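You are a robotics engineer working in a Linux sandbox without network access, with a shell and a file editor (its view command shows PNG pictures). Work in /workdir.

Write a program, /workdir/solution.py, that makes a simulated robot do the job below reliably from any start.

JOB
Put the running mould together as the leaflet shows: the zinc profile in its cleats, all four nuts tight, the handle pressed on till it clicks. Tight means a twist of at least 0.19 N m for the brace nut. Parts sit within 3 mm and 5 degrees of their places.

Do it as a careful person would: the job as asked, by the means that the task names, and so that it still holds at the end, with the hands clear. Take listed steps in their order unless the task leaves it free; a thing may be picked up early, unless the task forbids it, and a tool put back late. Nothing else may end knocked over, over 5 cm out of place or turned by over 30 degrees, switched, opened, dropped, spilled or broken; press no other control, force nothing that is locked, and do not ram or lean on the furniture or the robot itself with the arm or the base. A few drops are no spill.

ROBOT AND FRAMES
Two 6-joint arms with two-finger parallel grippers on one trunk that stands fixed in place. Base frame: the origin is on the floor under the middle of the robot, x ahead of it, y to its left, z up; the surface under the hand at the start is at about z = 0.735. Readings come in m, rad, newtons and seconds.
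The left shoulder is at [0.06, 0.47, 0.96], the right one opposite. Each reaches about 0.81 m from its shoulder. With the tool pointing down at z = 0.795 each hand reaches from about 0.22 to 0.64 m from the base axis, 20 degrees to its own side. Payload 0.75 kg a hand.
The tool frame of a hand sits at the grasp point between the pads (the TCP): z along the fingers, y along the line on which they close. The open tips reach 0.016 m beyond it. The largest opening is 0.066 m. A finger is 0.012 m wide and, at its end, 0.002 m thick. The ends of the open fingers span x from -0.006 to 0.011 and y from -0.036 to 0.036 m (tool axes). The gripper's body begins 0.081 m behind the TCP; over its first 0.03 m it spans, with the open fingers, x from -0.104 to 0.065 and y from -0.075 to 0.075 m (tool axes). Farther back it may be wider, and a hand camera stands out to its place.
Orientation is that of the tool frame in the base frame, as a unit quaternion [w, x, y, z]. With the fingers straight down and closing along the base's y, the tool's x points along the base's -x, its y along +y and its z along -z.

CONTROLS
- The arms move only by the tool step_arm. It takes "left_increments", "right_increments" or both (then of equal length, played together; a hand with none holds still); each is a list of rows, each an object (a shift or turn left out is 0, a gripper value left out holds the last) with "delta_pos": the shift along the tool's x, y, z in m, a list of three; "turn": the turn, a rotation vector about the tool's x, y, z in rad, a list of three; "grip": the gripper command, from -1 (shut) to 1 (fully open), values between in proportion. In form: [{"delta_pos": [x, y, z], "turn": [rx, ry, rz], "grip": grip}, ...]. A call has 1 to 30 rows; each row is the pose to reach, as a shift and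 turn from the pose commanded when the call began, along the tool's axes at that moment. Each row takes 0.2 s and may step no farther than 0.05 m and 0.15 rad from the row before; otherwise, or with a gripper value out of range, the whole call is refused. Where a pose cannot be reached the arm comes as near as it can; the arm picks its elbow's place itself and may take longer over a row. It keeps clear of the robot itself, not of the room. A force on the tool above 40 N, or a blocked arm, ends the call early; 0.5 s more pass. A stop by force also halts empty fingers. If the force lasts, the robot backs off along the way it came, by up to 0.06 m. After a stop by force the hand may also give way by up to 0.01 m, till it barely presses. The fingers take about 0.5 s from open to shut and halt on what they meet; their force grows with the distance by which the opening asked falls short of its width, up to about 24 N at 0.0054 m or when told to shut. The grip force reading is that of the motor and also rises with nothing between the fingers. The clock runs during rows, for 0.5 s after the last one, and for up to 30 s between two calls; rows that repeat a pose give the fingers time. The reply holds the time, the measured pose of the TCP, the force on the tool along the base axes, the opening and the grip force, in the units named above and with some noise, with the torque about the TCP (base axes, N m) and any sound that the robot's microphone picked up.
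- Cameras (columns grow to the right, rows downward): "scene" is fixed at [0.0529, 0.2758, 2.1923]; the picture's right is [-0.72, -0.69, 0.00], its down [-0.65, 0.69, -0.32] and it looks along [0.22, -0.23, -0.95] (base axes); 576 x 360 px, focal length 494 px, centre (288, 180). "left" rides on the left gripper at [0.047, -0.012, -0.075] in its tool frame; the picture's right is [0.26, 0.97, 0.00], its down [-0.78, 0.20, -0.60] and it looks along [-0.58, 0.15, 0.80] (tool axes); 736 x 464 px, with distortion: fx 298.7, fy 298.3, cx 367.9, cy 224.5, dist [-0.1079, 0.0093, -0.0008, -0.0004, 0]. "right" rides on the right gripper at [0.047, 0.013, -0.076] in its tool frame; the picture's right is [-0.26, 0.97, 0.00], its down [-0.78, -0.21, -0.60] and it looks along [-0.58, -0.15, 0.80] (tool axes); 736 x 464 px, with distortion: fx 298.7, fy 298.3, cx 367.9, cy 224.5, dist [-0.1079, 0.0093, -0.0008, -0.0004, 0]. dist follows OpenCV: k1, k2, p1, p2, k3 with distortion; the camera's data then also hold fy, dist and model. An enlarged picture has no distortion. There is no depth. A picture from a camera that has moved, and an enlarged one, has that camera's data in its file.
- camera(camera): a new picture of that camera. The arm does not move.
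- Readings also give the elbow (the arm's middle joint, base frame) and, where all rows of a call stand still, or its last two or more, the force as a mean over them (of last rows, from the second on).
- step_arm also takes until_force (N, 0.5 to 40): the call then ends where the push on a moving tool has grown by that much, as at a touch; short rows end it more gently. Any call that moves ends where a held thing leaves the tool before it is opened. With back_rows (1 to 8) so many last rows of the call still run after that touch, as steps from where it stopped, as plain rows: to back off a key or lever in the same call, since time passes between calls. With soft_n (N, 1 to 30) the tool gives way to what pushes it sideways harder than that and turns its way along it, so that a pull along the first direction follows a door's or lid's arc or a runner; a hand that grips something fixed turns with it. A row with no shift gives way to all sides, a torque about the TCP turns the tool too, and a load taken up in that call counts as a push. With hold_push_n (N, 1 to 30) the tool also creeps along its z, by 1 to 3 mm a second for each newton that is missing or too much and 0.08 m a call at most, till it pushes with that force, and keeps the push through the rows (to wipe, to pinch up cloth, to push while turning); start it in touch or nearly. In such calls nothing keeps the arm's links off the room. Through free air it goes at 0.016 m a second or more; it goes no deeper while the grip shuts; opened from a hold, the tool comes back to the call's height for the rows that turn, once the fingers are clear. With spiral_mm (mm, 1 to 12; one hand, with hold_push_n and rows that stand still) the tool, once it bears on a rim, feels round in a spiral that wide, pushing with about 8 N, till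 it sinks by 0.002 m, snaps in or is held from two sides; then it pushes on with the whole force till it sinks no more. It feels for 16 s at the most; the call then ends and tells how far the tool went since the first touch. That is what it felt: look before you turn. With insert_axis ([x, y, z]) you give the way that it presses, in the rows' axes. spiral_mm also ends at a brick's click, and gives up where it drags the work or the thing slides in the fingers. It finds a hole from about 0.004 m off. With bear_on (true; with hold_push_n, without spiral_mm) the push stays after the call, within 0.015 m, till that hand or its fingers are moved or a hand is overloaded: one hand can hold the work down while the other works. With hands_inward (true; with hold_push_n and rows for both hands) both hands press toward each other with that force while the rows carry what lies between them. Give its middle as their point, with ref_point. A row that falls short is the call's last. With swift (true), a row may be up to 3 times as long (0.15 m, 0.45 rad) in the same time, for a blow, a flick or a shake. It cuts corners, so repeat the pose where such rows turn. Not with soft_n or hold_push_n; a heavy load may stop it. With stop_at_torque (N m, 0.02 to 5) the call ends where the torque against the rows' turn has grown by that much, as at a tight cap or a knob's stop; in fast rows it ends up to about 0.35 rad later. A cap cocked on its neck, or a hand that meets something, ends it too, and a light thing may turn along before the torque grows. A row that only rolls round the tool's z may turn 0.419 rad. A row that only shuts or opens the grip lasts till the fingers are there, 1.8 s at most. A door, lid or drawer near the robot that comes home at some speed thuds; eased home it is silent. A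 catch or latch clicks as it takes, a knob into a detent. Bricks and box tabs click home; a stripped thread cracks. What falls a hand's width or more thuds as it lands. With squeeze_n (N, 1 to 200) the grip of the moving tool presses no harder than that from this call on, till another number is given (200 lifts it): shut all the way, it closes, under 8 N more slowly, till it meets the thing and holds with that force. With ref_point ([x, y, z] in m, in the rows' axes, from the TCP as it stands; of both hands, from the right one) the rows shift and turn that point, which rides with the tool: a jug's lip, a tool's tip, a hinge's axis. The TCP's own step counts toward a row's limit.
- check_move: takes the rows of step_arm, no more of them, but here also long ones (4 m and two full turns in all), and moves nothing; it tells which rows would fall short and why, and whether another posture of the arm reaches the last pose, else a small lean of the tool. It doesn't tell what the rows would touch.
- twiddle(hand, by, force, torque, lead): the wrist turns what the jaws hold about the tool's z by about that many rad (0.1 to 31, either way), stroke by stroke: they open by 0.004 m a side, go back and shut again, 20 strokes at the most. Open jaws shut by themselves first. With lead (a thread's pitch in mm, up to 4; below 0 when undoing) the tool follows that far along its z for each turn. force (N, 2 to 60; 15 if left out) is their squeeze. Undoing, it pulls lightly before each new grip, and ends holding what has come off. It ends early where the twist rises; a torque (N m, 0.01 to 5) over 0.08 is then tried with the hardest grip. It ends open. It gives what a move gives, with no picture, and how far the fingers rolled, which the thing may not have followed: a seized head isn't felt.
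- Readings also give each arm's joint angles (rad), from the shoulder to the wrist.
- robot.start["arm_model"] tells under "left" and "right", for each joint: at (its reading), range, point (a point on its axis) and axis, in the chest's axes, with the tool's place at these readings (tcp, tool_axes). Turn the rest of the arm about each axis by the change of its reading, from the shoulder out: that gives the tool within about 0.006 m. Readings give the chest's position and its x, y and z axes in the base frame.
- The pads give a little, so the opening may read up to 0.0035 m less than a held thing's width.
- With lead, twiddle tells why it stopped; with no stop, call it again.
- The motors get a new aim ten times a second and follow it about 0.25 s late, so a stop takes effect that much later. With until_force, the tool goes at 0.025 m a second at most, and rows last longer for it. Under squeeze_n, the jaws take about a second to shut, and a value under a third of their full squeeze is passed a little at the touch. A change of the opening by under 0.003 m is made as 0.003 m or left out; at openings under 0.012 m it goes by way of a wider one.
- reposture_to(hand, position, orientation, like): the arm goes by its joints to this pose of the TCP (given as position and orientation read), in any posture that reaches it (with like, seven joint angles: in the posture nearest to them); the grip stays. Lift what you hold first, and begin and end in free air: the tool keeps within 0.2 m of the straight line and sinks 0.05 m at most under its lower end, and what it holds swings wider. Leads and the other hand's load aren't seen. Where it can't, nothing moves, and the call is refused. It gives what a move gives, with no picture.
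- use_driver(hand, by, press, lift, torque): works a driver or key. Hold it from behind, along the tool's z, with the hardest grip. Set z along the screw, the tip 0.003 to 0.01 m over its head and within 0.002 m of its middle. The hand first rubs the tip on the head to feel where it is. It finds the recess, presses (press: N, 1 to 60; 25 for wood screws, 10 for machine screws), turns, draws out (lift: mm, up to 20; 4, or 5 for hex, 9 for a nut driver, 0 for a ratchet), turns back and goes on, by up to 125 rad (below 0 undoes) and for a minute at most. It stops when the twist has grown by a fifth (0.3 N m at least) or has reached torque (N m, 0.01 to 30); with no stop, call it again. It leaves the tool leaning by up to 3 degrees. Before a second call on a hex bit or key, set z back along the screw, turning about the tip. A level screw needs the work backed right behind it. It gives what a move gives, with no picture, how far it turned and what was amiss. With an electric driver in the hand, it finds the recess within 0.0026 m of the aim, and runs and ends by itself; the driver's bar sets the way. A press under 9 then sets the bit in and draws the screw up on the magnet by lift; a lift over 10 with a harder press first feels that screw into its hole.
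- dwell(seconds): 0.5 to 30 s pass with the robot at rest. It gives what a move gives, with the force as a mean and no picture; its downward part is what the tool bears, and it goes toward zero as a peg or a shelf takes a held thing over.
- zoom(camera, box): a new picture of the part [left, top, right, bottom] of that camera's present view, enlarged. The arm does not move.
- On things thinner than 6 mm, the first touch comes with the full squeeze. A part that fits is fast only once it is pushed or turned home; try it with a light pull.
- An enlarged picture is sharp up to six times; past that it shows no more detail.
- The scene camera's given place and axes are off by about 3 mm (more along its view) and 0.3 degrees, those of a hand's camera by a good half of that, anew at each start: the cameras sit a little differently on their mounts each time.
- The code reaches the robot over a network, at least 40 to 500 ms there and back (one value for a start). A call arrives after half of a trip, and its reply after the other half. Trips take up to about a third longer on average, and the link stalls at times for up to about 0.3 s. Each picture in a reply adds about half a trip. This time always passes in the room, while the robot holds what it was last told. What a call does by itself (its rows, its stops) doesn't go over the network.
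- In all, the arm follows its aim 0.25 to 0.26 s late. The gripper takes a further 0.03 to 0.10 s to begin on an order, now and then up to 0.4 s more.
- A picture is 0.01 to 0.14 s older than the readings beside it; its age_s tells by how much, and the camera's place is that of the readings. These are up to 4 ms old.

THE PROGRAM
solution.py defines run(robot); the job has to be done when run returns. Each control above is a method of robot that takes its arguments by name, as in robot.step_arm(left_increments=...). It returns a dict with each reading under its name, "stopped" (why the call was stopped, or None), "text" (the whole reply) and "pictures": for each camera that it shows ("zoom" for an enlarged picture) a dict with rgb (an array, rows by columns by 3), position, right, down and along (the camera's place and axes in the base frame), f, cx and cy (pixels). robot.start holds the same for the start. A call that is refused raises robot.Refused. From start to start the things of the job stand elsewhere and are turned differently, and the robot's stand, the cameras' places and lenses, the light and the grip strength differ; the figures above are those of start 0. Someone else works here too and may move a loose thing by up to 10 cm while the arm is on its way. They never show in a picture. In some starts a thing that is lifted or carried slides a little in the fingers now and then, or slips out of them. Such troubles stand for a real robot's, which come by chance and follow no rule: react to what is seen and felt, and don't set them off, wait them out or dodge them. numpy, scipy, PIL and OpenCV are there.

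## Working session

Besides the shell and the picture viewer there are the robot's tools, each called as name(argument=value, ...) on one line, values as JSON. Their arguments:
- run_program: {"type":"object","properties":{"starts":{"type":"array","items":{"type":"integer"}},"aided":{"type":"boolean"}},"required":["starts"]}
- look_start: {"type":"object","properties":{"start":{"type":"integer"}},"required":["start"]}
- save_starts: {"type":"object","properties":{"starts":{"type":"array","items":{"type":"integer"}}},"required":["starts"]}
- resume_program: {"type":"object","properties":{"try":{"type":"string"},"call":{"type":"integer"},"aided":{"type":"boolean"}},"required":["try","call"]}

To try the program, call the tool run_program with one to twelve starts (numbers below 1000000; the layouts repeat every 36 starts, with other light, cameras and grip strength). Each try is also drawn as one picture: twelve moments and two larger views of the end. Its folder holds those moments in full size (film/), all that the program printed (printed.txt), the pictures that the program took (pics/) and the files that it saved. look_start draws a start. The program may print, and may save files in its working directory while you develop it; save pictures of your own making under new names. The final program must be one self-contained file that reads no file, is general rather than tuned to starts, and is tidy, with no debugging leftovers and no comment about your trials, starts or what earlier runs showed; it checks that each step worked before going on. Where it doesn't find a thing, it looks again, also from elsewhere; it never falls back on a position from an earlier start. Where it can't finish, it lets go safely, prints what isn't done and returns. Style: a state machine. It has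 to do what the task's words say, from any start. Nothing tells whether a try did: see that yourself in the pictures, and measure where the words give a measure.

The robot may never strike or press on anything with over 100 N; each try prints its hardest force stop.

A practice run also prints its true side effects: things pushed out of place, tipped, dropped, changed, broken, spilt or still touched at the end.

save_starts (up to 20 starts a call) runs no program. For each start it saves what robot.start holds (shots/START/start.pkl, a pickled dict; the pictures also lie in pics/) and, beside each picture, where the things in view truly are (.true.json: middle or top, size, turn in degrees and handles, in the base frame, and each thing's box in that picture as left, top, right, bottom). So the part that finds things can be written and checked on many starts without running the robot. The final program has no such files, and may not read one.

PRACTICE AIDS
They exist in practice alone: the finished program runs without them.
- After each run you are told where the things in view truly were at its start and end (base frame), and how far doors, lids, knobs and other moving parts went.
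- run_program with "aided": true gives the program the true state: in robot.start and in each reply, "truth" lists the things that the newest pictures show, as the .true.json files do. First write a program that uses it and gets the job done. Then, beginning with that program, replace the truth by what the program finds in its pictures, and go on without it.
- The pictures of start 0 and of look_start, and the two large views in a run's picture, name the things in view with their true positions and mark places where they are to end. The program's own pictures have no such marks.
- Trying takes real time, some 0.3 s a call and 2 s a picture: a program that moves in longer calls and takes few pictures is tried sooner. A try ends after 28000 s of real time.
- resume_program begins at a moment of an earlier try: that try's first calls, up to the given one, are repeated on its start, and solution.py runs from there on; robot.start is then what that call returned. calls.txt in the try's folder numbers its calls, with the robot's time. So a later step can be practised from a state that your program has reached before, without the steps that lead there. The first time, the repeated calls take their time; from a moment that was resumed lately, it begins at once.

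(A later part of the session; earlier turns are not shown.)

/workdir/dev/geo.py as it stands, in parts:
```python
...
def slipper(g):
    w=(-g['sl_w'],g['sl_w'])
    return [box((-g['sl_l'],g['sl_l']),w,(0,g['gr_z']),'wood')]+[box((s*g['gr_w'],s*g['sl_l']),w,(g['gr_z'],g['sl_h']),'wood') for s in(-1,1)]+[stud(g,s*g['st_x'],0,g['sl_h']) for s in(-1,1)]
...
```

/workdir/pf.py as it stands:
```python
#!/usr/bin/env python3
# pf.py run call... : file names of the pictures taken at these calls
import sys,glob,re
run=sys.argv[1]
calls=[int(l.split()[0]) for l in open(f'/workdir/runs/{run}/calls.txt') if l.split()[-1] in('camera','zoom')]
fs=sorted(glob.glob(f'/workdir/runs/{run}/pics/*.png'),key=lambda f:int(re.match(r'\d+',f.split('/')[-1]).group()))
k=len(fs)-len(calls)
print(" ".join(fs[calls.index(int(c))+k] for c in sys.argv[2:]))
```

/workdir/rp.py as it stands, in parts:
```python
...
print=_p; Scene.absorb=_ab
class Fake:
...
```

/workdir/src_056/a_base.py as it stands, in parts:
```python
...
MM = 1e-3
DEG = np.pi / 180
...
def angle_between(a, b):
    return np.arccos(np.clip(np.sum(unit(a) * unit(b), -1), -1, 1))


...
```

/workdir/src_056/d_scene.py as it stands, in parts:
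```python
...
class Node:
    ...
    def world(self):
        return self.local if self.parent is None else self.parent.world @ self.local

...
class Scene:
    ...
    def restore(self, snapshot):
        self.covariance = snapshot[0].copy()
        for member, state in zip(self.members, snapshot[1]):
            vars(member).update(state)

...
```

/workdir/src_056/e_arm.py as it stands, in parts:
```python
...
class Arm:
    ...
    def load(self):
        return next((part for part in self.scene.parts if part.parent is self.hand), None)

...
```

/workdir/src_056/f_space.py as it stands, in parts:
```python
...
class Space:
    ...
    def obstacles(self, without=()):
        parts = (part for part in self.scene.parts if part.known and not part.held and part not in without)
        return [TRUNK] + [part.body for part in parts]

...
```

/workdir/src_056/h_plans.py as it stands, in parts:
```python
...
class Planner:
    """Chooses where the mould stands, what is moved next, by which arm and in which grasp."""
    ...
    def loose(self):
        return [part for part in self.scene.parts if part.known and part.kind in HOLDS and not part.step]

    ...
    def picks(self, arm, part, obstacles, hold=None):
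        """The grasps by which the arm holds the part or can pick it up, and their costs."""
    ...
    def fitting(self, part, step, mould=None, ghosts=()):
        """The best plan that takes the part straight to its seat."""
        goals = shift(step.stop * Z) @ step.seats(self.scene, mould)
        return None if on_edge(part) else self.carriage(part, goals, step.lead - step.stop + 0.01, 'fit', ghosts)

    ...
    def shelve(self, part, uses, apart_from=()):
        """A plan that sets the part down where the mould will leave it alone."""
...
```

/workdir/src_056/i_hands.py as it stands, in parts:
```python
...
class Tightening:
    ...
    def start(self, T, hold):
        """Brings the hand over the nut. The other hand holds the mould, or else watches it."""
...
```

```bash
cd /workdir && cat > t.py <<'E'
from rp import *
np.set_printoptions(precision=3,suppress=True)
job=restore(Fake(pickle.load(open('shots/29/start.pkl','rb'))),'runs/056_start245/cp1216_choose.pkl')
P=job.planner
nut=[p for p in P.loose() if p.kind=='nut'][0]
print(nut.world,nut.ferried)
for arm in job.rig.arms:
    G,c=P.picks(arm,nut,job.space.obstacles())
    print(arm.side,len(G))
    if len(G): print(np.unique((angle_between((nut.world@G)[:,:3,2],-Z)/DEG).round()), c.min())
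step=job.steps[0]
_st=Planner.staging
def st(self,arm,*a):
    r=_st(self,arm,*a); print('staging',arm.side,r and (round(r.cost,2), (r.goal[:3,3]/MM).round(), 'tilt',angle_between(r.goal[:3,2],Z)/DEG,'slants',[angle_between((T@r.grasp)[:3,2],-Z)/DEG for T in (nut.world,r.goal)])); return r
Planner.staging=st
print(P.fitting(nut,step)); print(P.shelve(nut,[(s,P.slipper.world) for s in job.steps]))
E
OMP_NUM_THREADS=1 python t.py; sed -n 464,488p runs/056_start245/log.txt | cut -c1-160
```

```text
[[ 0.937 -0.061 -0.345  0.778]
 [-0.05  -0.998  0.042  0.059]
 [-0.347 -0.022 -0.938  0.84 ]
 [ 0.     0.     0.     1.   ]] 0
left 0
right 0
None
staging left None
staging right None
None
   at 605 check_lying:2135 < close_on:2157 < g:2946 < pick:2180 < pick:2662
Setback in pick: the nut is not where it was
== recover call 605 t 1098 cpu 179
== choose call 608 t 1107 cpu 179
== search call 608 t 1107 cpu 179
      pic 610 l f298 boar:0.96 slip:0.91 stoc:0.83 long:0.98 shor:1.00 zinc:0.84 pill:0.94 leaf:1.00
      pic 612 l f298 boar:0.90 slip:0.88 stoc:0.83 long:0.94 shor:0.95 zinc:0.82 pill:1.00 leaf:0.97 nut:0.23
      pic 614 l f298 boar:0.99 slip:0.88 stoc:0.76 shor:0.90 pill:1.00 leaf:1.00
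      pic 616 l f298 boar:1.00 slip:0.94 stoc:0.89 long:0.95 zinc:0.58 pill:0.98 leaf:1.00
      pic 619 l f298 boar:0.99 slip:0.87 stoc:0.85 long:0.98 shor:0.87 zinc:0.72 pill:1.00 leaf:0.92 nut:0.23
    board [502.8  11.3 748.6] tilt 0
    leaflet [813.9  70.3 868.5] tilt 0
    slipper [422.3 166.7 797.2] tilt 0
    stock [418.4  96.9 797.5] tilt 0
    zinc [411.9  67.5 800.4] tilt 0
    long brace [373.2  86.7 834. ] tilt 0
    short brace [473.1 117.3 833.9] tilt 0
    pillar [522.6 167.1 798.4] tilt 0
    pillar [322.3 164.9 798.5] tilt 0
    nut [ 504.5 -399.1  752.2] tilt 1
    nut [ 404.2 -258.6  752.3] tilt 0
    nut [341.2 271.  752.1] tilt 0
    nut [775.1  59.  833. ] tilt 160
    handle [ 437.2 -298.4  758.6] tilt 81
== choose call 620 t 1132 cpu 183
```

```bash
cd /workdir && wc -l src/*.py && cat src/j_job.py
```

```text
   100 src/a_base.py
   143 src/b_shapes.py
   180 src/c_picture.py
   212 src/d_scene.py
   284 src/e_arm.py
   155 src/f_space.py
   427 src/g_eyes.py
   597 src/h_plans.py
   438 src/i_hands.py
   281 src/j_job.py
  2817 total


# ---------------------------------------------------------------- the job

def kit_scene():
    scene = Scene()
    for name, kind, shape, count in (
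            ('board', 'board', board_shape(), 1), ('leaflet', 'leaflet', leaflet_shape(), 1),
            ('slipper', 'slipper', slipper_shape(), 1), ('stock', 'stock', stock_shape(), 1),
            ('zinc', 'zinc', zinc_shape(), 1), ('long brace', 'brace', brace_shape(93.5), 1),
            ('short brace', 'brace', brace_shape(70.7), 1), ('pillar', 'pillar', pillar_shape(), 2),
            ('nut', 'nut', nut_shape(), 4), ('handle', 'handle', handle_shape(), 1)):
        for _ in range(count):
            scene.add(name, kind, shape)
    return scene


class Job:
    """The state machine. Each state is a method that gives the next one; a failure leads to 'recover'."""

    MOST_SETBACKS, MOST_CHOICES = 18, 150

    def __init__(self, robot):
        self.scene = kit_scene()
        self.rig = Rig(robot, self.scene)
        self.space = Space(self.rig, self.scene)
        self.eyes = Eyes(self.rig, self.scene, self.space)
        self.planner = Planner(self.rig, self.scene, self.space, self.eyes)
        self.hands = Hands(self.rig, self.scene, self.space, self.eyes)
        self.steps, self.done = leaflet_steps(), []
        self.plan = self.fitting = None
        self.setbacks = self.choices = self.failures = self.searches = 0
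        self.eyes.lay_out_kit()

    def run(self):
        state = self.choose
        while state:
            try:
                state = state()
            except (Failed, self.rig.robot.Refused, ValueError, IndexError) as trouble:
                print('Setback in %s: %s' % (state.__name__, trouble))
                self.setbacks += 1
                self.failures += 1
                if self.setbacks < self.MOST_SETBACKS:
                    state = self.recover
                else:
                    state = self.give_up if self.setbacks < self.MOST_SETBACKS + 3 else self.report

    # ------------------------------------------------------------ finding the parts

    def survey(self):
        eyes, leaflet = self.eyes, self.scene.named('leaflet')
        if self.setbacks:
            self.space.park()
        for arm in self.rig.arms:
            arm.forget()
        eyes.find_board()
        pictures = eyes.survey()
        eyes.slide_to_fit(leaflet, pictures, eyes.board.world @ shift((0.26, 0, -9 * MM)), 0.12, 15 * DEG)
        for part in self.planner.loose():
            if not part.held and not any((self.scene.fit(picture, part) or 0) >= SEEN for picture in pictures):
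                part.lose()
        unseen = eyes.search(pictures)
        for _ in range(6):
            if eyes.missing() and len(unseen):
                crowded = np.argmax([np.sum(norm(unseen - point) < 0.04) for point in unseen[::10]])
                point = unseen[::10][crowded]
                unseen = unseen[norm(unseen - point) > 0.08]
                eyes.search(eyes.look_around(point, 0.25, ((10, 40), (35, -30))))
        return self.choose

    def search(self):
        """Looks for what is missing: first around where it was last, then everywhere, from new sides each time."""
        eyes = self.eyes
        self.searches += 1
        for part in eyes.missing():
            if not part.known and part.local[2, 3] > 0:
                point = np.r_[part.centre[:2], BOARD_TOP]
                pictures = eyes.look_around(point, 0.33, ((15, 25), (35, -35), (35, 70)))
                eyes.search(pictures)
                if eyes.lose_knocked([other for other in self.planner.loose() if other is not part], pictures):
                    eyes.search(pictures)
        if eyes.missing():
            eyes.search(eyes.survey(40 * (-1) ** self.searches * self.searches ** 0.5))
        return self.choose

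    # ------------------------------------------------------------ moving the parts

    def choose(self):
        planner, fitting = self.planner, self.fitting
        self.choices += 1
        if self.choices > self.MOST_CHOICES:
            return self.give_up
        if not planner.board.known:
            return self.survey
        if not self.steps:
            return self.inspect
        if fitting and not fitting.part.step and planner.slipper.known:
            return self.check
        missing, step = self.eyes.missing(), self.steps[0]
        needed = not planner.slipper.known or not (fitting or any(part.name == step.part for part in planner.loose()))
        if missing and self.searches < (3 if needed else 1):
            return self.search
        if needed:
            print('Not found: the %s' % (step.part if planner.slipper.known else 'slipper'))
            return self.give_up
        if self.failures >= 3:
            planner.barred.append((step, planner.slipper.place))
            self.failures = 0
        held = next((arm.load for arm in self.rig.arms if arm.load), None)
        self.plan = planner.onward(held, self.steps) if held else planner.next_move(self.steps, bool(fitting))
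        if not self.plan:
            print('There is no way to get on with %s' % step.name)
            return self.give_up
        if self.plan is FASTEN:
            return self.tighten if step.part == 'nut' else self.press
        if not planner.confirm(self.plan):
            return self.choose
        if held:
            return self.fit if self.plan.purpose == 'fit' else self.set_down
        return {'slide': self.slide, 'raise': self.stand_up}.get(self.plan.purpose, self.pick)

    def pick(self):
        plan = self.plan
        self.space.park(but=plan.arm)
        self.hands.pick(plan)
        self.plan = (self.planner.fitting(plan.part, self.steps[0]) if plan.purpose == 'fit' else
                     self.planner.carriage(plan.part, plan.goal[None], 0.025, 'ferry'))
        if not self.plan:
            raise Failed('the %s sits badly in the fingers' % plan.part.name)
        return self.fit if plan.purpose == 'fit' else self.set_down

    def stand_up(self):
        self.space.park(but=self.plan.arm)
        self.hands.stand_up(self.plan)
        return self.choose

    def set_down(self):
        self.space.park(but=self.plan.arm)
        if self.plan.purpose == 'back':
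            fitting = Fitting(self.hands, self.plan, ZINC_BACK)
            fitting.approach()
            fitting.insert()
            fitting.release()
            fitting.rest()
        else:
            self.hands.set_down(self.plan)
        return self.choose

    def slide(self):
        self.space.park(but=self.plan.arm)
        self.hands.slide(self.plan)
        return self.choose

    def fit(self):
        self.space.park(but=self.plan.arm)
        fitting = Fitting(self.hands, self.plan, self.steps[0])
        fitting.approach()
        self.fitting = fitting
        fitting.insert()
        fitting.release()
        return self.check

    # ------------------------------------------------------------ making sure, and making fast

    def check(self):
        """Makes sure that the part has come to rest on its seat."""
        fitting, step = self.fitting, self.steps[0]
        height = fitting.rest()
        if height is None:
            self.fitting = None
            raise Failed('the %s is not on its seat' % step.part)
        fitting.part.step = step
        return self.choose if step.part in ('nut', 'handle') or height > 2 * MM else self.tick

    def tighten(self):
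        nut = self.fitting.part
        arm, T, hold = self.planner.upright(nut.centre + 0.0115 * Z, 0.04, [], steadied=True)
        if hold and not self.planner.confirm(hold):
            return self.choose
        self.space.park(but=arm)
        tightening = Tightening(self.fitting, arm)
        tightening.start(T, hold)
        while not tightening.stroke():
            if self.fitting.turned > tightening.LONGEST_RUN:
                nut.step = self.fitting = None
                nut.lose()
                raise Failed('the nut does not take the thread')
        self.hands.let_go(arm, 0.035)
        tightening.observe()
        if hold:
            self.hands.let_go(hold.arm)
        if self.fitting.turned < tightening.LEAST_RUN:
            raise Failed('the nut binds above the brace')
        return self.tick

    def press(self):
        fitting, part = self.fitting, self.fitting.part
        point = np.array(PRESS_POINTS[part.kind]) * MM
        arm, T, _ = self.planner.upright(carry(part.world, point) + TIPS[2] * Z, 0, self.space.obstacles([part]))

        def touching():
            return pose(T[:3, :3], carry(part.world, point) - T[:3, :3] @ TIPS)

        self.space.park(but=arm)
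        self.hands.hover(arm, touching(), 0.035, 0)
        fitting.arm, fitting.spotter = arm, self.eyes.watch_from_side(arm, fitting.mouth, [arm.joints_for(T)])
        fitting.shake_mould(2)
        self.hands.check_mould([fitting.spotter, arm])
        self.hands.press(arm, touching, [(15, 22), (18, 25), (22, 30)] if part.kind == 'handle' else [(8,)])
        arm.grip(OPEN)
        height = fitting.rest()
        if height is None or height > 2 * MM or (part.kind == 'handle' and not fitting.clicked):
            raise Failed('the %s is not pressed home' % part.name)
        return self.tick

    def tick(self):
        print('Done: %s' % self.steps[0].name)
        self.done.append(self.fitting)
        self.steps, self.fitting = self.steps[1:], None
        self.failures = self.searches = 0
        return self.choose

    def inspect(self):
        """A last look at the whole mould from several sides."""
        slipper = self.planner.slipper
        slipper.loosen(2 * FLAT)
        for fitting in self.done:
            fitting.part.loosen(sigmas(0.7, 0.5))
        point = carry(slipper.world, np.array([0, -60, 60]) * MM)
        looks = [self.eyes.look(arm) for arm in self.eyes.views(point, 0.25, ((50, 15), (35, -40), (35, 60)))]
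        for fitting in (fitting for fitting in self.done if fitting.part.kind in ('zinc', 'nut', 'handle')):
            seen = any((shares.get(fitting.part) or 0) > SURE for _, shares in looks)
            if (not seen and fitting.rest() is None) or norm(fitting.misses()).max() > 3 * MM:
                print('Not confirmed in the last look: %s' % fitting.step.name)
        self.space.park()
        return self.report

    # ------------------------------------------------------------ when something has gone wrong

    def free_hands(self):
        """Lets go of all that is not being carried, and lifts the hands that are down among the parts."""
        for arm in self.rig.arms:
            if not arm.load and arm.width < OPEN - 13 * MM:
                arm.grip(arm.width + 13 * MM)
            if arm.tool[2, 3] < BOARD_TOP + 0.16:
                arm.rise(0.05)

    def recover(self):
        fitting = self.fitting
        if fitting and fitting.part.held and fitting.height() < fitting.step.lead - fitting.step.bite:
            fitting.release()
        self.free_hands()
        self.searches = 0
        if fitting:
            fitting.part.step = None
            self.fitting = None if fitting.part.held else fitting
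        return self.choose

    def give_up(self):
        """Sets down what is still in the hands, and takes them out of the way."""
        self.free_hands()
        for arm in self.rig.arms:
            if arm.load:
                self.plan = self.planner.put_away(arm.load, self.steps)
                if self.plan:
                    self.set_down()
                else:
                    self.hands.lower_and_leave(arm, arm.tool[2, 3] - BOARD_TOP - TIPS[2])
        self.space.park()
        return self.report

    def report(self):
        for step in self.steps:
            print('Not done: %s' % step.name)
        if not self.steps:
            print('The running mould is together.')


def run(robot):
    Job(robot).run()
```

```bash
cd /workdir && cat src/g_eyes.py
```

```text
# ---------------------------------------------------------------- looking

BOARD_TOP = 0.744
BOARD_HALF = np.array([0.1795, 0.45])
FLOOR = [box((-2000, 2000), (-2000, 2000), (700, 734), 'board', True)], pose()
FLAT = sigmas((1, 1, 0.02), (0.01, 0.01, 0.6))
# Where the large parts stand in the kit, on the board: x, y and z in mm, and the heading in degrees.
KIT = {'slipper': (-5.5, 70, 0, 0), 'stock': (89.6, -251, 0, 0), 'zinc': (4.6, -295.7, 0, 0),
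       'long brace': (94.6, 300.5, 8, 91), 'short brace': (34.6, 300.5, 8, 88)}
# Views of the board's left half: the point in mm, the distance in m, and slant, bearing and lean in degrees.
SURVEY = [((20, 220), 0.47, 10, 35, 0), ((-90, 70), 0.34, 15, 10, 15), ((130, 110), 0.36, 35, -30, -10),
          ((130, 400), 0.33, 25, 50, 0), ((-90, 430), 0.30, 0, -25, 15), ((-110, 260), 0.30, 5, 85, -15),
          ((120, 270), 0.28, 45, 0, 12), ((-20, 90), 0.30, 25, -70, 0)]


def attitude(bearing, tilt, lean=0.0):
    """The tool turned to a bearing, then tilted with its camera underneath, then leant sideways."""
    return spin(Z, bearing) @ spin(Y, -np.asarray(tilt)) @ spin(X, lean) @ DOWN


def bearing_of(way):
    return np.arctan2(way[..., 1], way[..., 0])


def end_for_end(part, T):
    return T @ shift(part.middle) @ spin(X, np.pi) @ shift(-part.middle)


def tints(colours):
    """How much these log colours, taken against the board's, are like those of a nut, a pillar and the handle."""
    red, blue = colours[:, 0] - colours[:, 1], colours[:, 2] - colours[:, 1]
    warmth, handle = red + 0.4 * blue, np.clip((red - 0.55) / 0.15, 0, 1)
    return np.array([np.clip((-warmth - 0.05) / 0.05, 0, 1),
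                     np.clip((warmth - 0.07) / 0.06, 0, 1) * (1 - handle) * (blue < -0.5 * red), handle])


class Eyes:
    """Points the hand cameras, and keeps the scene up to date with what they see."""

    def __init__(self, rig, scene, space):
        self.rig, self.scene, self.space = rig, scene, space
        self.board = scene.named('board')

    def viewpoint(self, arm, point, distance, slant, bearing, lean=0.0, sight=13 * DEG, clear=None, others=()):
        """Joint angles for a view of the point that is as near to the one described as reach and room allow.

        The line of sight slants from the vertical, and passes the fingers at the angle 'sight' to the tool's axis.
        With 'clear', nothing farther than that from the point may block it.
        'Others' are joint angles that the other arm is going to have.
        """
        scale, tilted, turned = combinations((1, 0.85, 0.7, 1.2, 1.45), np.arange(-30, 31, 10) * DEG,
                                             np.arange(-90, 91, 15) * DEG)
        T = attitude(bearing_of(point - arm.shoulder) + bearing + turned, slant - sight + tilted, lean)
        T = shift(point) @ T @ shift(-arm.lens_place - np.outer(scale * distance, (-np.sin(sight), 0, np.cos(sight))))
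        q = arm.joints_for(T)
        usable, obstacles = arm.margin(q) > 0.1, self.space.obstacles()
        if clear is not None:
            ways = unit(carry(T, arm.lens_place) - point)
            bodies = obstacles + self.rig.other(arm).bodies()
            for start in point + 0.008 * np.array([X, -X, Y, -Y]):
                usable &= np.isinf(cast(bodies, start, ways, clear)[0])
        order = np.argsort(2 * np.abs(np.log(scale)) + 2 * np.abs(tilted) + 1.5 * np.abs(turned) + (q[:, 4] < 0))
        q = q[order[usable[order]]]
        for first in range(0, len(q), 12):
            some = q[first:first + 12]
            rooms = [self.space.apart(arm, some, other) for other in [self.rig.other(arm).q, *others]]
            free = np.min(rooms + [self.space.room(arm, some, OPEN, obstacles)], 0) > 0.025
            if free.any():
                return some[free][0]
        return None

    def take_to(self, arm, q, width=None):
        """Takes an empty hand to a viewpoint, if there is one. Gives whether it got there."""
        if q is None:
            return False
        try:
            self.space.travel(arm, q, width)
        except Failed:
            return False
        return True

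    def picture(self, arm, point=None, radius=0.03):
        return self.rig.photograph(arm) if point is None else self.rig.enlarge(arm, point, radius)

    def look(self, arm, point=None, radius=0.03):
        """Fits the scene to a new picture, enlarged if a point is given."""
        picture = self.picture(arm, point, radius)
        return picture, self.scene.absorb(picture)

    def sees(self, look, part, spread, pivot=None):
        """Whether the look shows the part; None if it is out of view. It may have strayed by many spreads."""
        picture, shares = look
        if shares.get(part) is None or shares[part] >= SEEN:
            return shares.get(part) and True
        covariance = self.scene.covariance.copy()
        for scale in (3, 8):
            part.loosen(scale * spread, pivot)
            if (self.scene.fit(picture, part, SEEN + 0.1) or 0) >= SEEN + 0.1:
                return True
        self.scene.covariance = covariance
        return False

    def watch_from_side(self, arm, point, others):
        """Points the other hand's camera at the place where this arm works. Gives that hand, if it has a view."""
        other = self.rig.other(arm)
        q = None if other.load else self.viewpoint(other, point, 0.3, 65 * DEG, 0, clear=0.025, others=others)
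        return other if self.take_to(other, q) else None

    def views(self, point, distance, angles):
        """Takes the nearer hand to views of the point, one for each slant and bearing, and yields that hand."""
        arm = self.rig.left if point[1] > 0 else self.rig.right
        for slant, bearing in angles:
            for arm in (arm, self.rig.other(arm)):
                self.space.park(but=arm)
                q = self.viewpoint(arm, point, distance, slant * DEG, bearing * DEG, clear=0.03)
                if self.take_to(arm, q):
                    yield arm
                    break

    # ------------------------------------------------------------ how things rest

    def ground(self, points):
        """Height of the board or the table under these points."""
        local = carry(inv(self.board.world), points)
        return self.board.place[2] - 9 * MM * np.any(np.abs(local[..., :2]) > BOARD_HALF, -1)

    def rested(self, part, T):
        """These poses of a part, lowered or raised until it lies on the board or the table."""
        corners = carry(T, part.corners)
        return shift(np.multiply.outer((self.ground(corners) - corners[..., 2]).max(-1), Z)) @ T

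    def relief(self, without=()):
        """A function that gives the height of whatever is known to lie under some points."""
        cell, corner, counts, eye = 0.003, np.array([0.05, -0.8]), np.array([300, 540]), np.array([0.5, 0, 100])
        cells = np.indices(counts).reshape(2, -1).T
        rays = unit(np.c_[corner + cell * cells, np.full(len(cells), BOARD_TOP)] - eye)
        depth = cast(self.space.obstacles(without)[1:], eye, rays)[0]
        heights = np.maximum(eye[2] + depth * rays[:, 2], self.board.place[2] - 9 * MM).reshape(counts)

        def under(points):
            index = np.clip(((points[..., :2] - corner) / cell + 0.5).astype(int), 0, counts - 1)
            return heights[index[..., 0], index[..., 1]]

        return under

    def settled(self, part, T):
        """The pose that a part comes to rest in when it is let go in pose T."""
        if part.kind == 'brace' and T[2, 2] < 0:
            T = end_for_end(part, T)
        return self.rested(part, levelled(T) if angle_between(T[:3, 2], Z) < 50 * DEG else T)

    # ------------------------------------------------------------ finding things

    def lock_on(self, picture):
        """Fits a camera that may be far off to the board and all that is on it. Gives whether they then agree."""
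        scene = self.scene
        best = (0, before := scene.snapshot())
        others = [part for part in scene.parts if part.known and part is not self.board]
        for _ in range(5):
            scene.restore(before)
            scene.fit(picture, self.board, along=others)
            shares = {part.kind: share for part, share in scene.absorb(picture).items() if share is not None}
            score = np.mean([shares.get('board', 0)] * 3 + list(shares.values()))
            best = max(best, (score, scene.snapshot()), key=lambda entry: entry[0])
            if score > 0.8 and shares.get('slipper', 1) > 0.7:
                break
        scene.restore(best[1] if best[0] > 0.55 else before)
        return best[0] > 0.55

    def lay_out_kit(self):
        """Expects the large parts in their places in the kit."""
        for name, (x, y, z, yaw) in KIT.items():
            part = self.scene.named(name)
            part.attach(self.board, shift(np.array([x, y, z]) * MM) @ spin(Z, yaw * DEG),
                        sigmas((2, 2, 0.05), (0.03, 1 if name == 'zinc' else 0.03, 1.5)))
            part.known = True

    def find_board(self):
        """Slides a drawing of the board and its parts over the overhead picture until their colours agree."""
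        picture = self.rig.photograph(self.rig.overhead)
        board, camera = self.board, picture.pose[:3, 3]
        board.local, board.known = shift((0.45, 0, BOARD_TOP)), True
        grid = combinations(np.arange(-0.19, 0.25, 0.012), np.arange(-0.52, 0.52, 0.012), [0]).T
        rays = unit(carry(board.world, grid) - camera)
        depth, colour = cast([part.body for part in self.scene.parts if part.known], camera, rays)
        met = np.isfinite(depth)
        points, colour = carry(inv(board.world), camera + rays[met] * depth[met, None]), tinted(colour[met])
        x, y, yaw = combinations(np.arange(0.25, 0.66, 0.012), np.arange(-0.24, 0.25, 0.012),
                                 np.arange(-12, 13, 4) * DEG)
        poses = shift(np.c_[x, y, np.full(len(x), BOARD_TOP)]) @ spin(Z, yaw)
        cells = combinations(np.arange(2, picture.size[0], 4), np.arange(2, picture.size[1], 4)).T
        blockers = self.scene.bodies(picture, self.scene.parts)
        free = np.isinf(cast(blockers, camera, picture.rays(cells))[0]).reshape(picture.size // 4).T
        scores = []
        for some in np.array_split(poses, 100):
            uv = picture.pixels(carry(inv(picture.pose) @ some, points))
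            weight = cv2.remap(np.float32(free), np.float32(uv / 4), None, cv2.INTER_NEAREST)[..., None]
            seen, expected = (v - np.sum(v * weight, 1, keepdims=True) / (weight.sum(1, keepdims=True) + 1)
                              for v in (tinted(np.log(picture.sample(uv, 2))), colour))
            both, first, second = (np.sum(v * weight, (1, 2)) for v in (seen * expected, seen ** 2, expected ** 2))
            scores.append(both / np.sqrt(first * second + 1e3))
        board.attach(None, poses[np.argmax(np.concatenate(scores))], sigmas((15, 15, 1), (0.02, 0.02, 2)))
        board.known = self.lock_on(picture)
        if not board.known:
            raise Failed('the board is not to be seen')

    def survey(self, turn=0):
        """Pictures of the whole table from both hands. They also teach the scene the arms' errors."""
        pictures = []
        for arm in self.rig.arms:
            self.space.travel(self.rig.other(arm), HOME, OPEN)
            count = len(pictures)
            for (x, y), distance, slant, bearing, lean in SURVEY:
                point = carry(self.board.world, np.array([x, -arm.sign * y, 0]) * MM)
                q = self.viewpoint(arm, point, distance, slant * DEG, -arm.sign * (bearing + turn) * DEG,
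                                   -arm.sign * lean * DEG, 22 * DEG)
                if self.take_to(arm, q, OPEN):
                    picture = self.rig.photograph(arm)
                    pictures += [picture.pin(self.board)] if self.lock_on(picture) else []
            if len(pictures) < count + len(SURVEY) // 2:
                self.board.known = False
                raise Failed('the %s hand\'s pictures do not agree with each other' % arm.side)
        return pictures

    def look_around(self, point, distance, angles):
        return [self.look(arm)[0].pin(self.board) for arm in self.views(point, distance, angles)]

    def colour_votes(self, pictures, points, without=()):
        """How clearly the pictures show each small part's colour at these points, and how many show them at all."""
        votes, views = np.zeros((3, len(points))), np.zeros(len(points))
        plain = np.log(np.add(COLOURS['board'], 12))
        for picture in pictures:
            eye, bodies = picture.pose[:3, 3], self.scene.bodies(picture, without)
            uv, to = picture.project(points), points - eye
            k = np.flatnonzero(picture.inside(uv) & (angle_between(to, picture.pose[:3, 2]) < 1.1) & (norm(to) < 0.7))
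            depth, expected = cast(bodies, eye, unit(to[k]))
            k = k[(depth > norm(to[k])) & (tints(expected - plain).max(0) < 0.9)]
            grid = combinations(np.arange(10, picture.size[0], 30), np.arange(10, picture.size[1], 30)).T
            bare = norm(cast(bodies, eye, picture.rays(grid))[1] - plain) < 0.01
            if len(k) and bare.sum() > 5:
                board = np.median(picture.sample(grid[None, bare], 1)[0], 0)
                votes[:, k] += tints(np.log(picture.sample(uv[None, k], 1)[0] / board))
                views[k] += 1
        return dict(zip(('nut', 'pillar', 'handle'), votes / (views + 0.6))), views

    def candidates(self, pictures):
        """Spots where small parts may lie, the likeliest first, and the points of the table that no picture shows."""
        xs, ys = np.arange(-0.2, 0.27, 0.004), np.arange(-0.54, 0.54, 0.004)
        points = carry(self.board.world, combinations(xs, ys, [0]).T)
        points[:, 2] = self.relief()(points) + 10 * MM
        votes, views = self.colour_votes(pictures, points)
        spots = []
        for kind, vote in votes.items():
            vote = cv2.GaussianBlur(vote.reshape(len(xs), len(ys)), (0, 0), 1.3).ravel()
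            for _ in range(12):
                peak, distance = vote.max(), norm(points[:, :2] - points[vote.argmax(), :2])
                if peak < 0.15:
                    break
                blob = (distance < (0.045 if kind == 'pillar' else 0.018)) & (vote > 0.75 * peak)
                spot = np.average(points[blob], 0, vote[blob])
                spots.append((peak, kind, spot))
                vote[(distance < 0.02) | blob | (norm(points - spot) < 0.02)] = 0
        return [(kind, spot) for _, kind, spot in sorted(spots, key=lambda entry: -entry[0])], points[views == 0]

    def agreement(self, part, pictures, T):
        """Fits a part to the pictures from pose T. Gives the share of its edges found, and the pose."""
        for spread in (sigmas((2, 2, 1), 5), sigmas(1, 3)) if part.round else (sigmas(5, 6), sigmas(2, 3)):
            part.move_to(self.board, T, spread)
            shares = [self.scene.fit(picture, part, 0.3) for picture in pictures]
            T = part.world
        return np.mean([s for s in shares if s is not None] or [0]), T

    def guesses(self, part, pictures, spot, postures, reach, step):
        """The likeliest poses of a part that rests within reach of the spot, one for each tilt and bearing."""
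        places = spot * (1, 1, 0) + combinations(*[np.arange(-reach, reach + MM, step)] * 2, [0]).T
        under, ranked = self.relief([part]), []
        points = skin(part.solids, 8) - part.middle
        for tilt, bearing in postures:
            turn = spin(Z, bearing * DEG) @ spin(Y, tilt * DEG)
            heights = (under(places[:, None] + carry(turn, points)) - carry(turn, points)[:, 2]).max(1)
            poses = shift(places + np.outer(heights, Z)) @ turn @ shift(-part.middle)
            body, scores = (part.solids, poses[len(poses) // 2]), np.zeros(len(poses))
            for picture in pictures:
                outline = Outline(picture, [body], self.scene.bodies(picture, [part]) if part.round else [FLOOR], 70)
                if len(outline) > 11:
                    scores += outline.scores(poses, 0.7 * step * picture.focal[0] / norm(spot - picture.pose[:3, 3]))
            ranked.append((scores.max(), poses[scores.argmax()]))
        return [T for _, T in sorted(ranked, key=lambda entry: -entry[0])]

    def lay_down(self, part, T):
        """Takes a part to rest in pose T, and to stand flat on the board or the table if it nearly does."""
        if part.kind in ('pillar', 'brace') and T[2, 2] < -0.2:
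            T = end_for_end(part, T)
        flat = self.settled(part, T)
        if angle_between(T[:3, 2], Z) < (7 if part.round else 2) * DEG and abs(T[2, 3] - flat[2, 3]) < 3 * MM:
            part.move_to(self.board, flat, sigmas((1, 1, 0.2), (0.2, 0.2, 1)))
        else:
            part.move_to(self.board, T, sigmas(1, 2))

    def recognise(self, part, pictures, spot):
        """Finds how a round part lies near the spot: in its usual posture, in any other, or end for end."""
        usual = [(81, a) for a in range(0, 360, 15)] if part.kind == 'handle' else [(0, 0)]
        every = [(tilt, a) for tilt in range(0, 91 if part.kind == 'pillar' else 181, 15)
                 for a in np.linspace(0, 360, int(23 * np.sin(tilt * DEG)) + 1, endpoint=False)]
        best, reach = (0, None), 0.021 if part.kind == 'pillar' else 0.015

        def candidates():
            yield from self.guesses(part, pictures, spot, usual, reach, 3 * MM)[:5]
            yield from self.guesses(part, pictures, spot, every, reach, 3 * MM)[:20]
            for flip, along in itertools.product((np.pi, 0), (-5, 0, 5)):
                yield best[1] @ shift(part.middle + along * MM * Z) @ spin(X, flip) @ shift(-part.middle)

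        for T in candidates():
            best = max(self.agreement(part, pictures, T), best, key=lambda entry: entry[0])
            if best[0] > 0.83:
                break
        self.lay_down(part, best[1])
        part.known = best[0] > SURE
        if part.known and part.kind == 'nut':
            self.turns_over(part, pictures, 0)

    def turns_over(self, nut, pictures, margin):
        """Takes a nut to lie with its collar the other way, if that accounts for more edges. Gives whether it does."""
        before, middle, choices = self.scene.snapshot(), np.array(HOLDS['nut'][1][0]) * MM, []
        for T in nut.world @ shift(middle) @ spin(X, [0, np.pi]) @ shift(-middle):
            share, T = self.agreement(nut, pictures, T)
            count = sum(len(self.scene.outline(picture, [nut], 2000)) for picture in pictures)
            choices.append(((2 * share - 1) * count, T))
            self.scene.restore(before)
        turned = choices[1][0] > max(choices[0][0], 0) * (1 + margin) + 30 * margin
        if turned:
            self.lay_down(nut, choices[1][1])
        return turned

    def find_fallen(self, part, pictures):
        """Finds a long part around where it was last: straight below, toppled or leaning, turned, or rolled."""
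        hint, spot, best = levelled(part.world), np.r_[part.centre[:2], BOARD_TOP], (0, 0, None)
        tilts = (0, 12, -12, 24, -24, 40, -40) if part.kind == 'brace' else (0, *range(-105, 106, 15))
        for picture in pictures:
            picture.explain([self.scene.outline(picture, [other], 3000).place(other.world)[0]
                             for other in self.scene.parts if other.known])

        def candidates():
            yield from (shift(-drop * Z) @ hint for drop in np.arange(0, hint[2, 3] - BOARD_TOP + 0.012, 0.012))
            for turns in (range(-42, 43, 7), range(49, 140 if part.kind == 'brace' else 315, 7)):
                postures = itertools.product(set(tilts), heading(hint) / DEG + np.array(turns))
                yield from self.guesses(part, pictures, spot, postures, 0.112, 8 * MM)[:10]
                for roll in (-60, -30, 30, 60, 90) if part.kind == 'brace' else ():
                    yield best[2] @ shift(part.middle) @ spin(X, roll * DEG) @ shift(-part.middle)

        for T in candidates():
            share, T = self.agreement(part, pictures, T)
            outlines = [self.scene.outline(picture, [part]) for picture in pictures]
            novelty = np.mean([outline.scores(T[None], 2)[0] for outline in outlines if len(outline) > 11] or [0])
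            best = max((share + novelty, novelty, T), best, key=lambda entry: entry[0])
            if best[0] > (1.55 if part.kind == 'brace' else 1.3):
                break
        self.lay_down(part, best[2])
        if best[0] < 1.05 or best[1] < 0.3:
            part.local = inv(self.board.world) @ hint
            part.lose()

    def has_colour(self, part, pictures):
        points = part.centre + 6 * MM * np.array([X, -X, Y, -Y, Z, -Z])
        return self.colour_votes(pictures, points, [part])[0][part.kind].mean() > 0.15

    def slide_to_fit(self, part, pictures, T, reach, turn):
        """Finds a large part that stands as in pose T, but up to reach away and turned by up to turn."""
        step, centre = max(0.005, part.radius / 25), carry(T, part.middle)
        x, y, yaw = combinations(*[np.arange(-reach, reach + MM, step)] * 2, np.arange(-turn, turn + MM, 5 * DEG))
        poses = shift(centre + np.c_[x, y, 0 * x]) @ spin(Z, yaw) @ shift(-centre) @ T
        best, hint = (0.6, None), part.world
        part.move_to(self.board, T, FLAT)
        outlines = [self.scene.outline(picture, [part] + part.riders, 400) for picture in pictures]
        outlines = sorted((outline for outline in outlines if len(outline) > 25), key=len, reverse=True)[:3]
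        for outline in outlines:
            outline.keep(np.ones(len(outline)), 110)
            picture = outline.picture
            scores = outline.scores(poses, max(2, step * picture.focal[0] / norm(centre - picture.pose[:3, 3])))
            for _ in range(4):
                k = scores.argmax()
                part.move_to(self.board, poses[k], sigmas((4, 4, 0.1), (0.05, 0.05, 2.5)))
                shares = [self.scene.fit(other.picture, part) for other in [outline] + outlines][1:]
                share = np.mean([s for s in shares if s is not None] or [0])
                best = max(best, (share, part.world), key=lambda entry: entry[0])
                scores[(np.hypot(x - x[k], y - y[k]) < 3 * step) & (np.abs(yaw - yaw[k]) < 12 * DEG)] = -1
            if best[0] > 0.8:
                break
        part.move_to(self.board, hint if best[1] is None else best[1], sigmas((2, 2, 0.1), (0.05, 0.05, 1)))
        part.known = best[1] is not None

    def lose_knocked(self, parts, pictures):
        """Loses those of the parts that are in plain view of several pictures, yet show in none. Gives them."""
        knocked = []
        for part in (part for part in parts if not part.held and not part.riders):
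            plain = [picture for picture in pictures if len(self.scene.outline(picture, [part])) > 30]
            if len(plain) > 1 and not any(self.sees((one, {part: 0}), part, FLAT) for one in plain):
                part.lose()
                knocked.append(part)
        return knocked

    def missing(self):
        return [part for part in self.scene.parts if not part.known and part.kind != 'leaflet']

    def search(self, pictures):
        """Finds the missing parts that the pictures show. Gives the points of the table that they do not show."""
        for part in self.missing():
            if part.kind == 'slipper':
                for turn in (30 * DEG, 90 * DEG):
                    if not part.known:
                        self.slide_to_fit(part, pictures, self.rested(part, levelled(part.world)), 0.12, turn)
            elif not part.round:
                self.find_fallen(part, pictures)
        spots, unseen = self.candidates(pictures)
        for kind, spot in spots:
            parts = [part for part in self.missing() if part.kind == kind]
            if parts and self.colour_votes(pictures, spot[None])[0][kind][0] > 0.1:
                wide, enlarged = [], []
                for arm in self.views(spot, 0.22, ((30, 35), (50, -25))):
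                    wide.append(self.look(arm)[0].pin(self.board))
                    enlarged.append(self.rig.enlarge(arm, spot, 0.045).pin(self.board))
                self.recognise(parts[0], enlarged, spot)
                if parts[0].known and not self.has_colour(parts[0], wide):
                    parts[0].lose()
        return unseen
```

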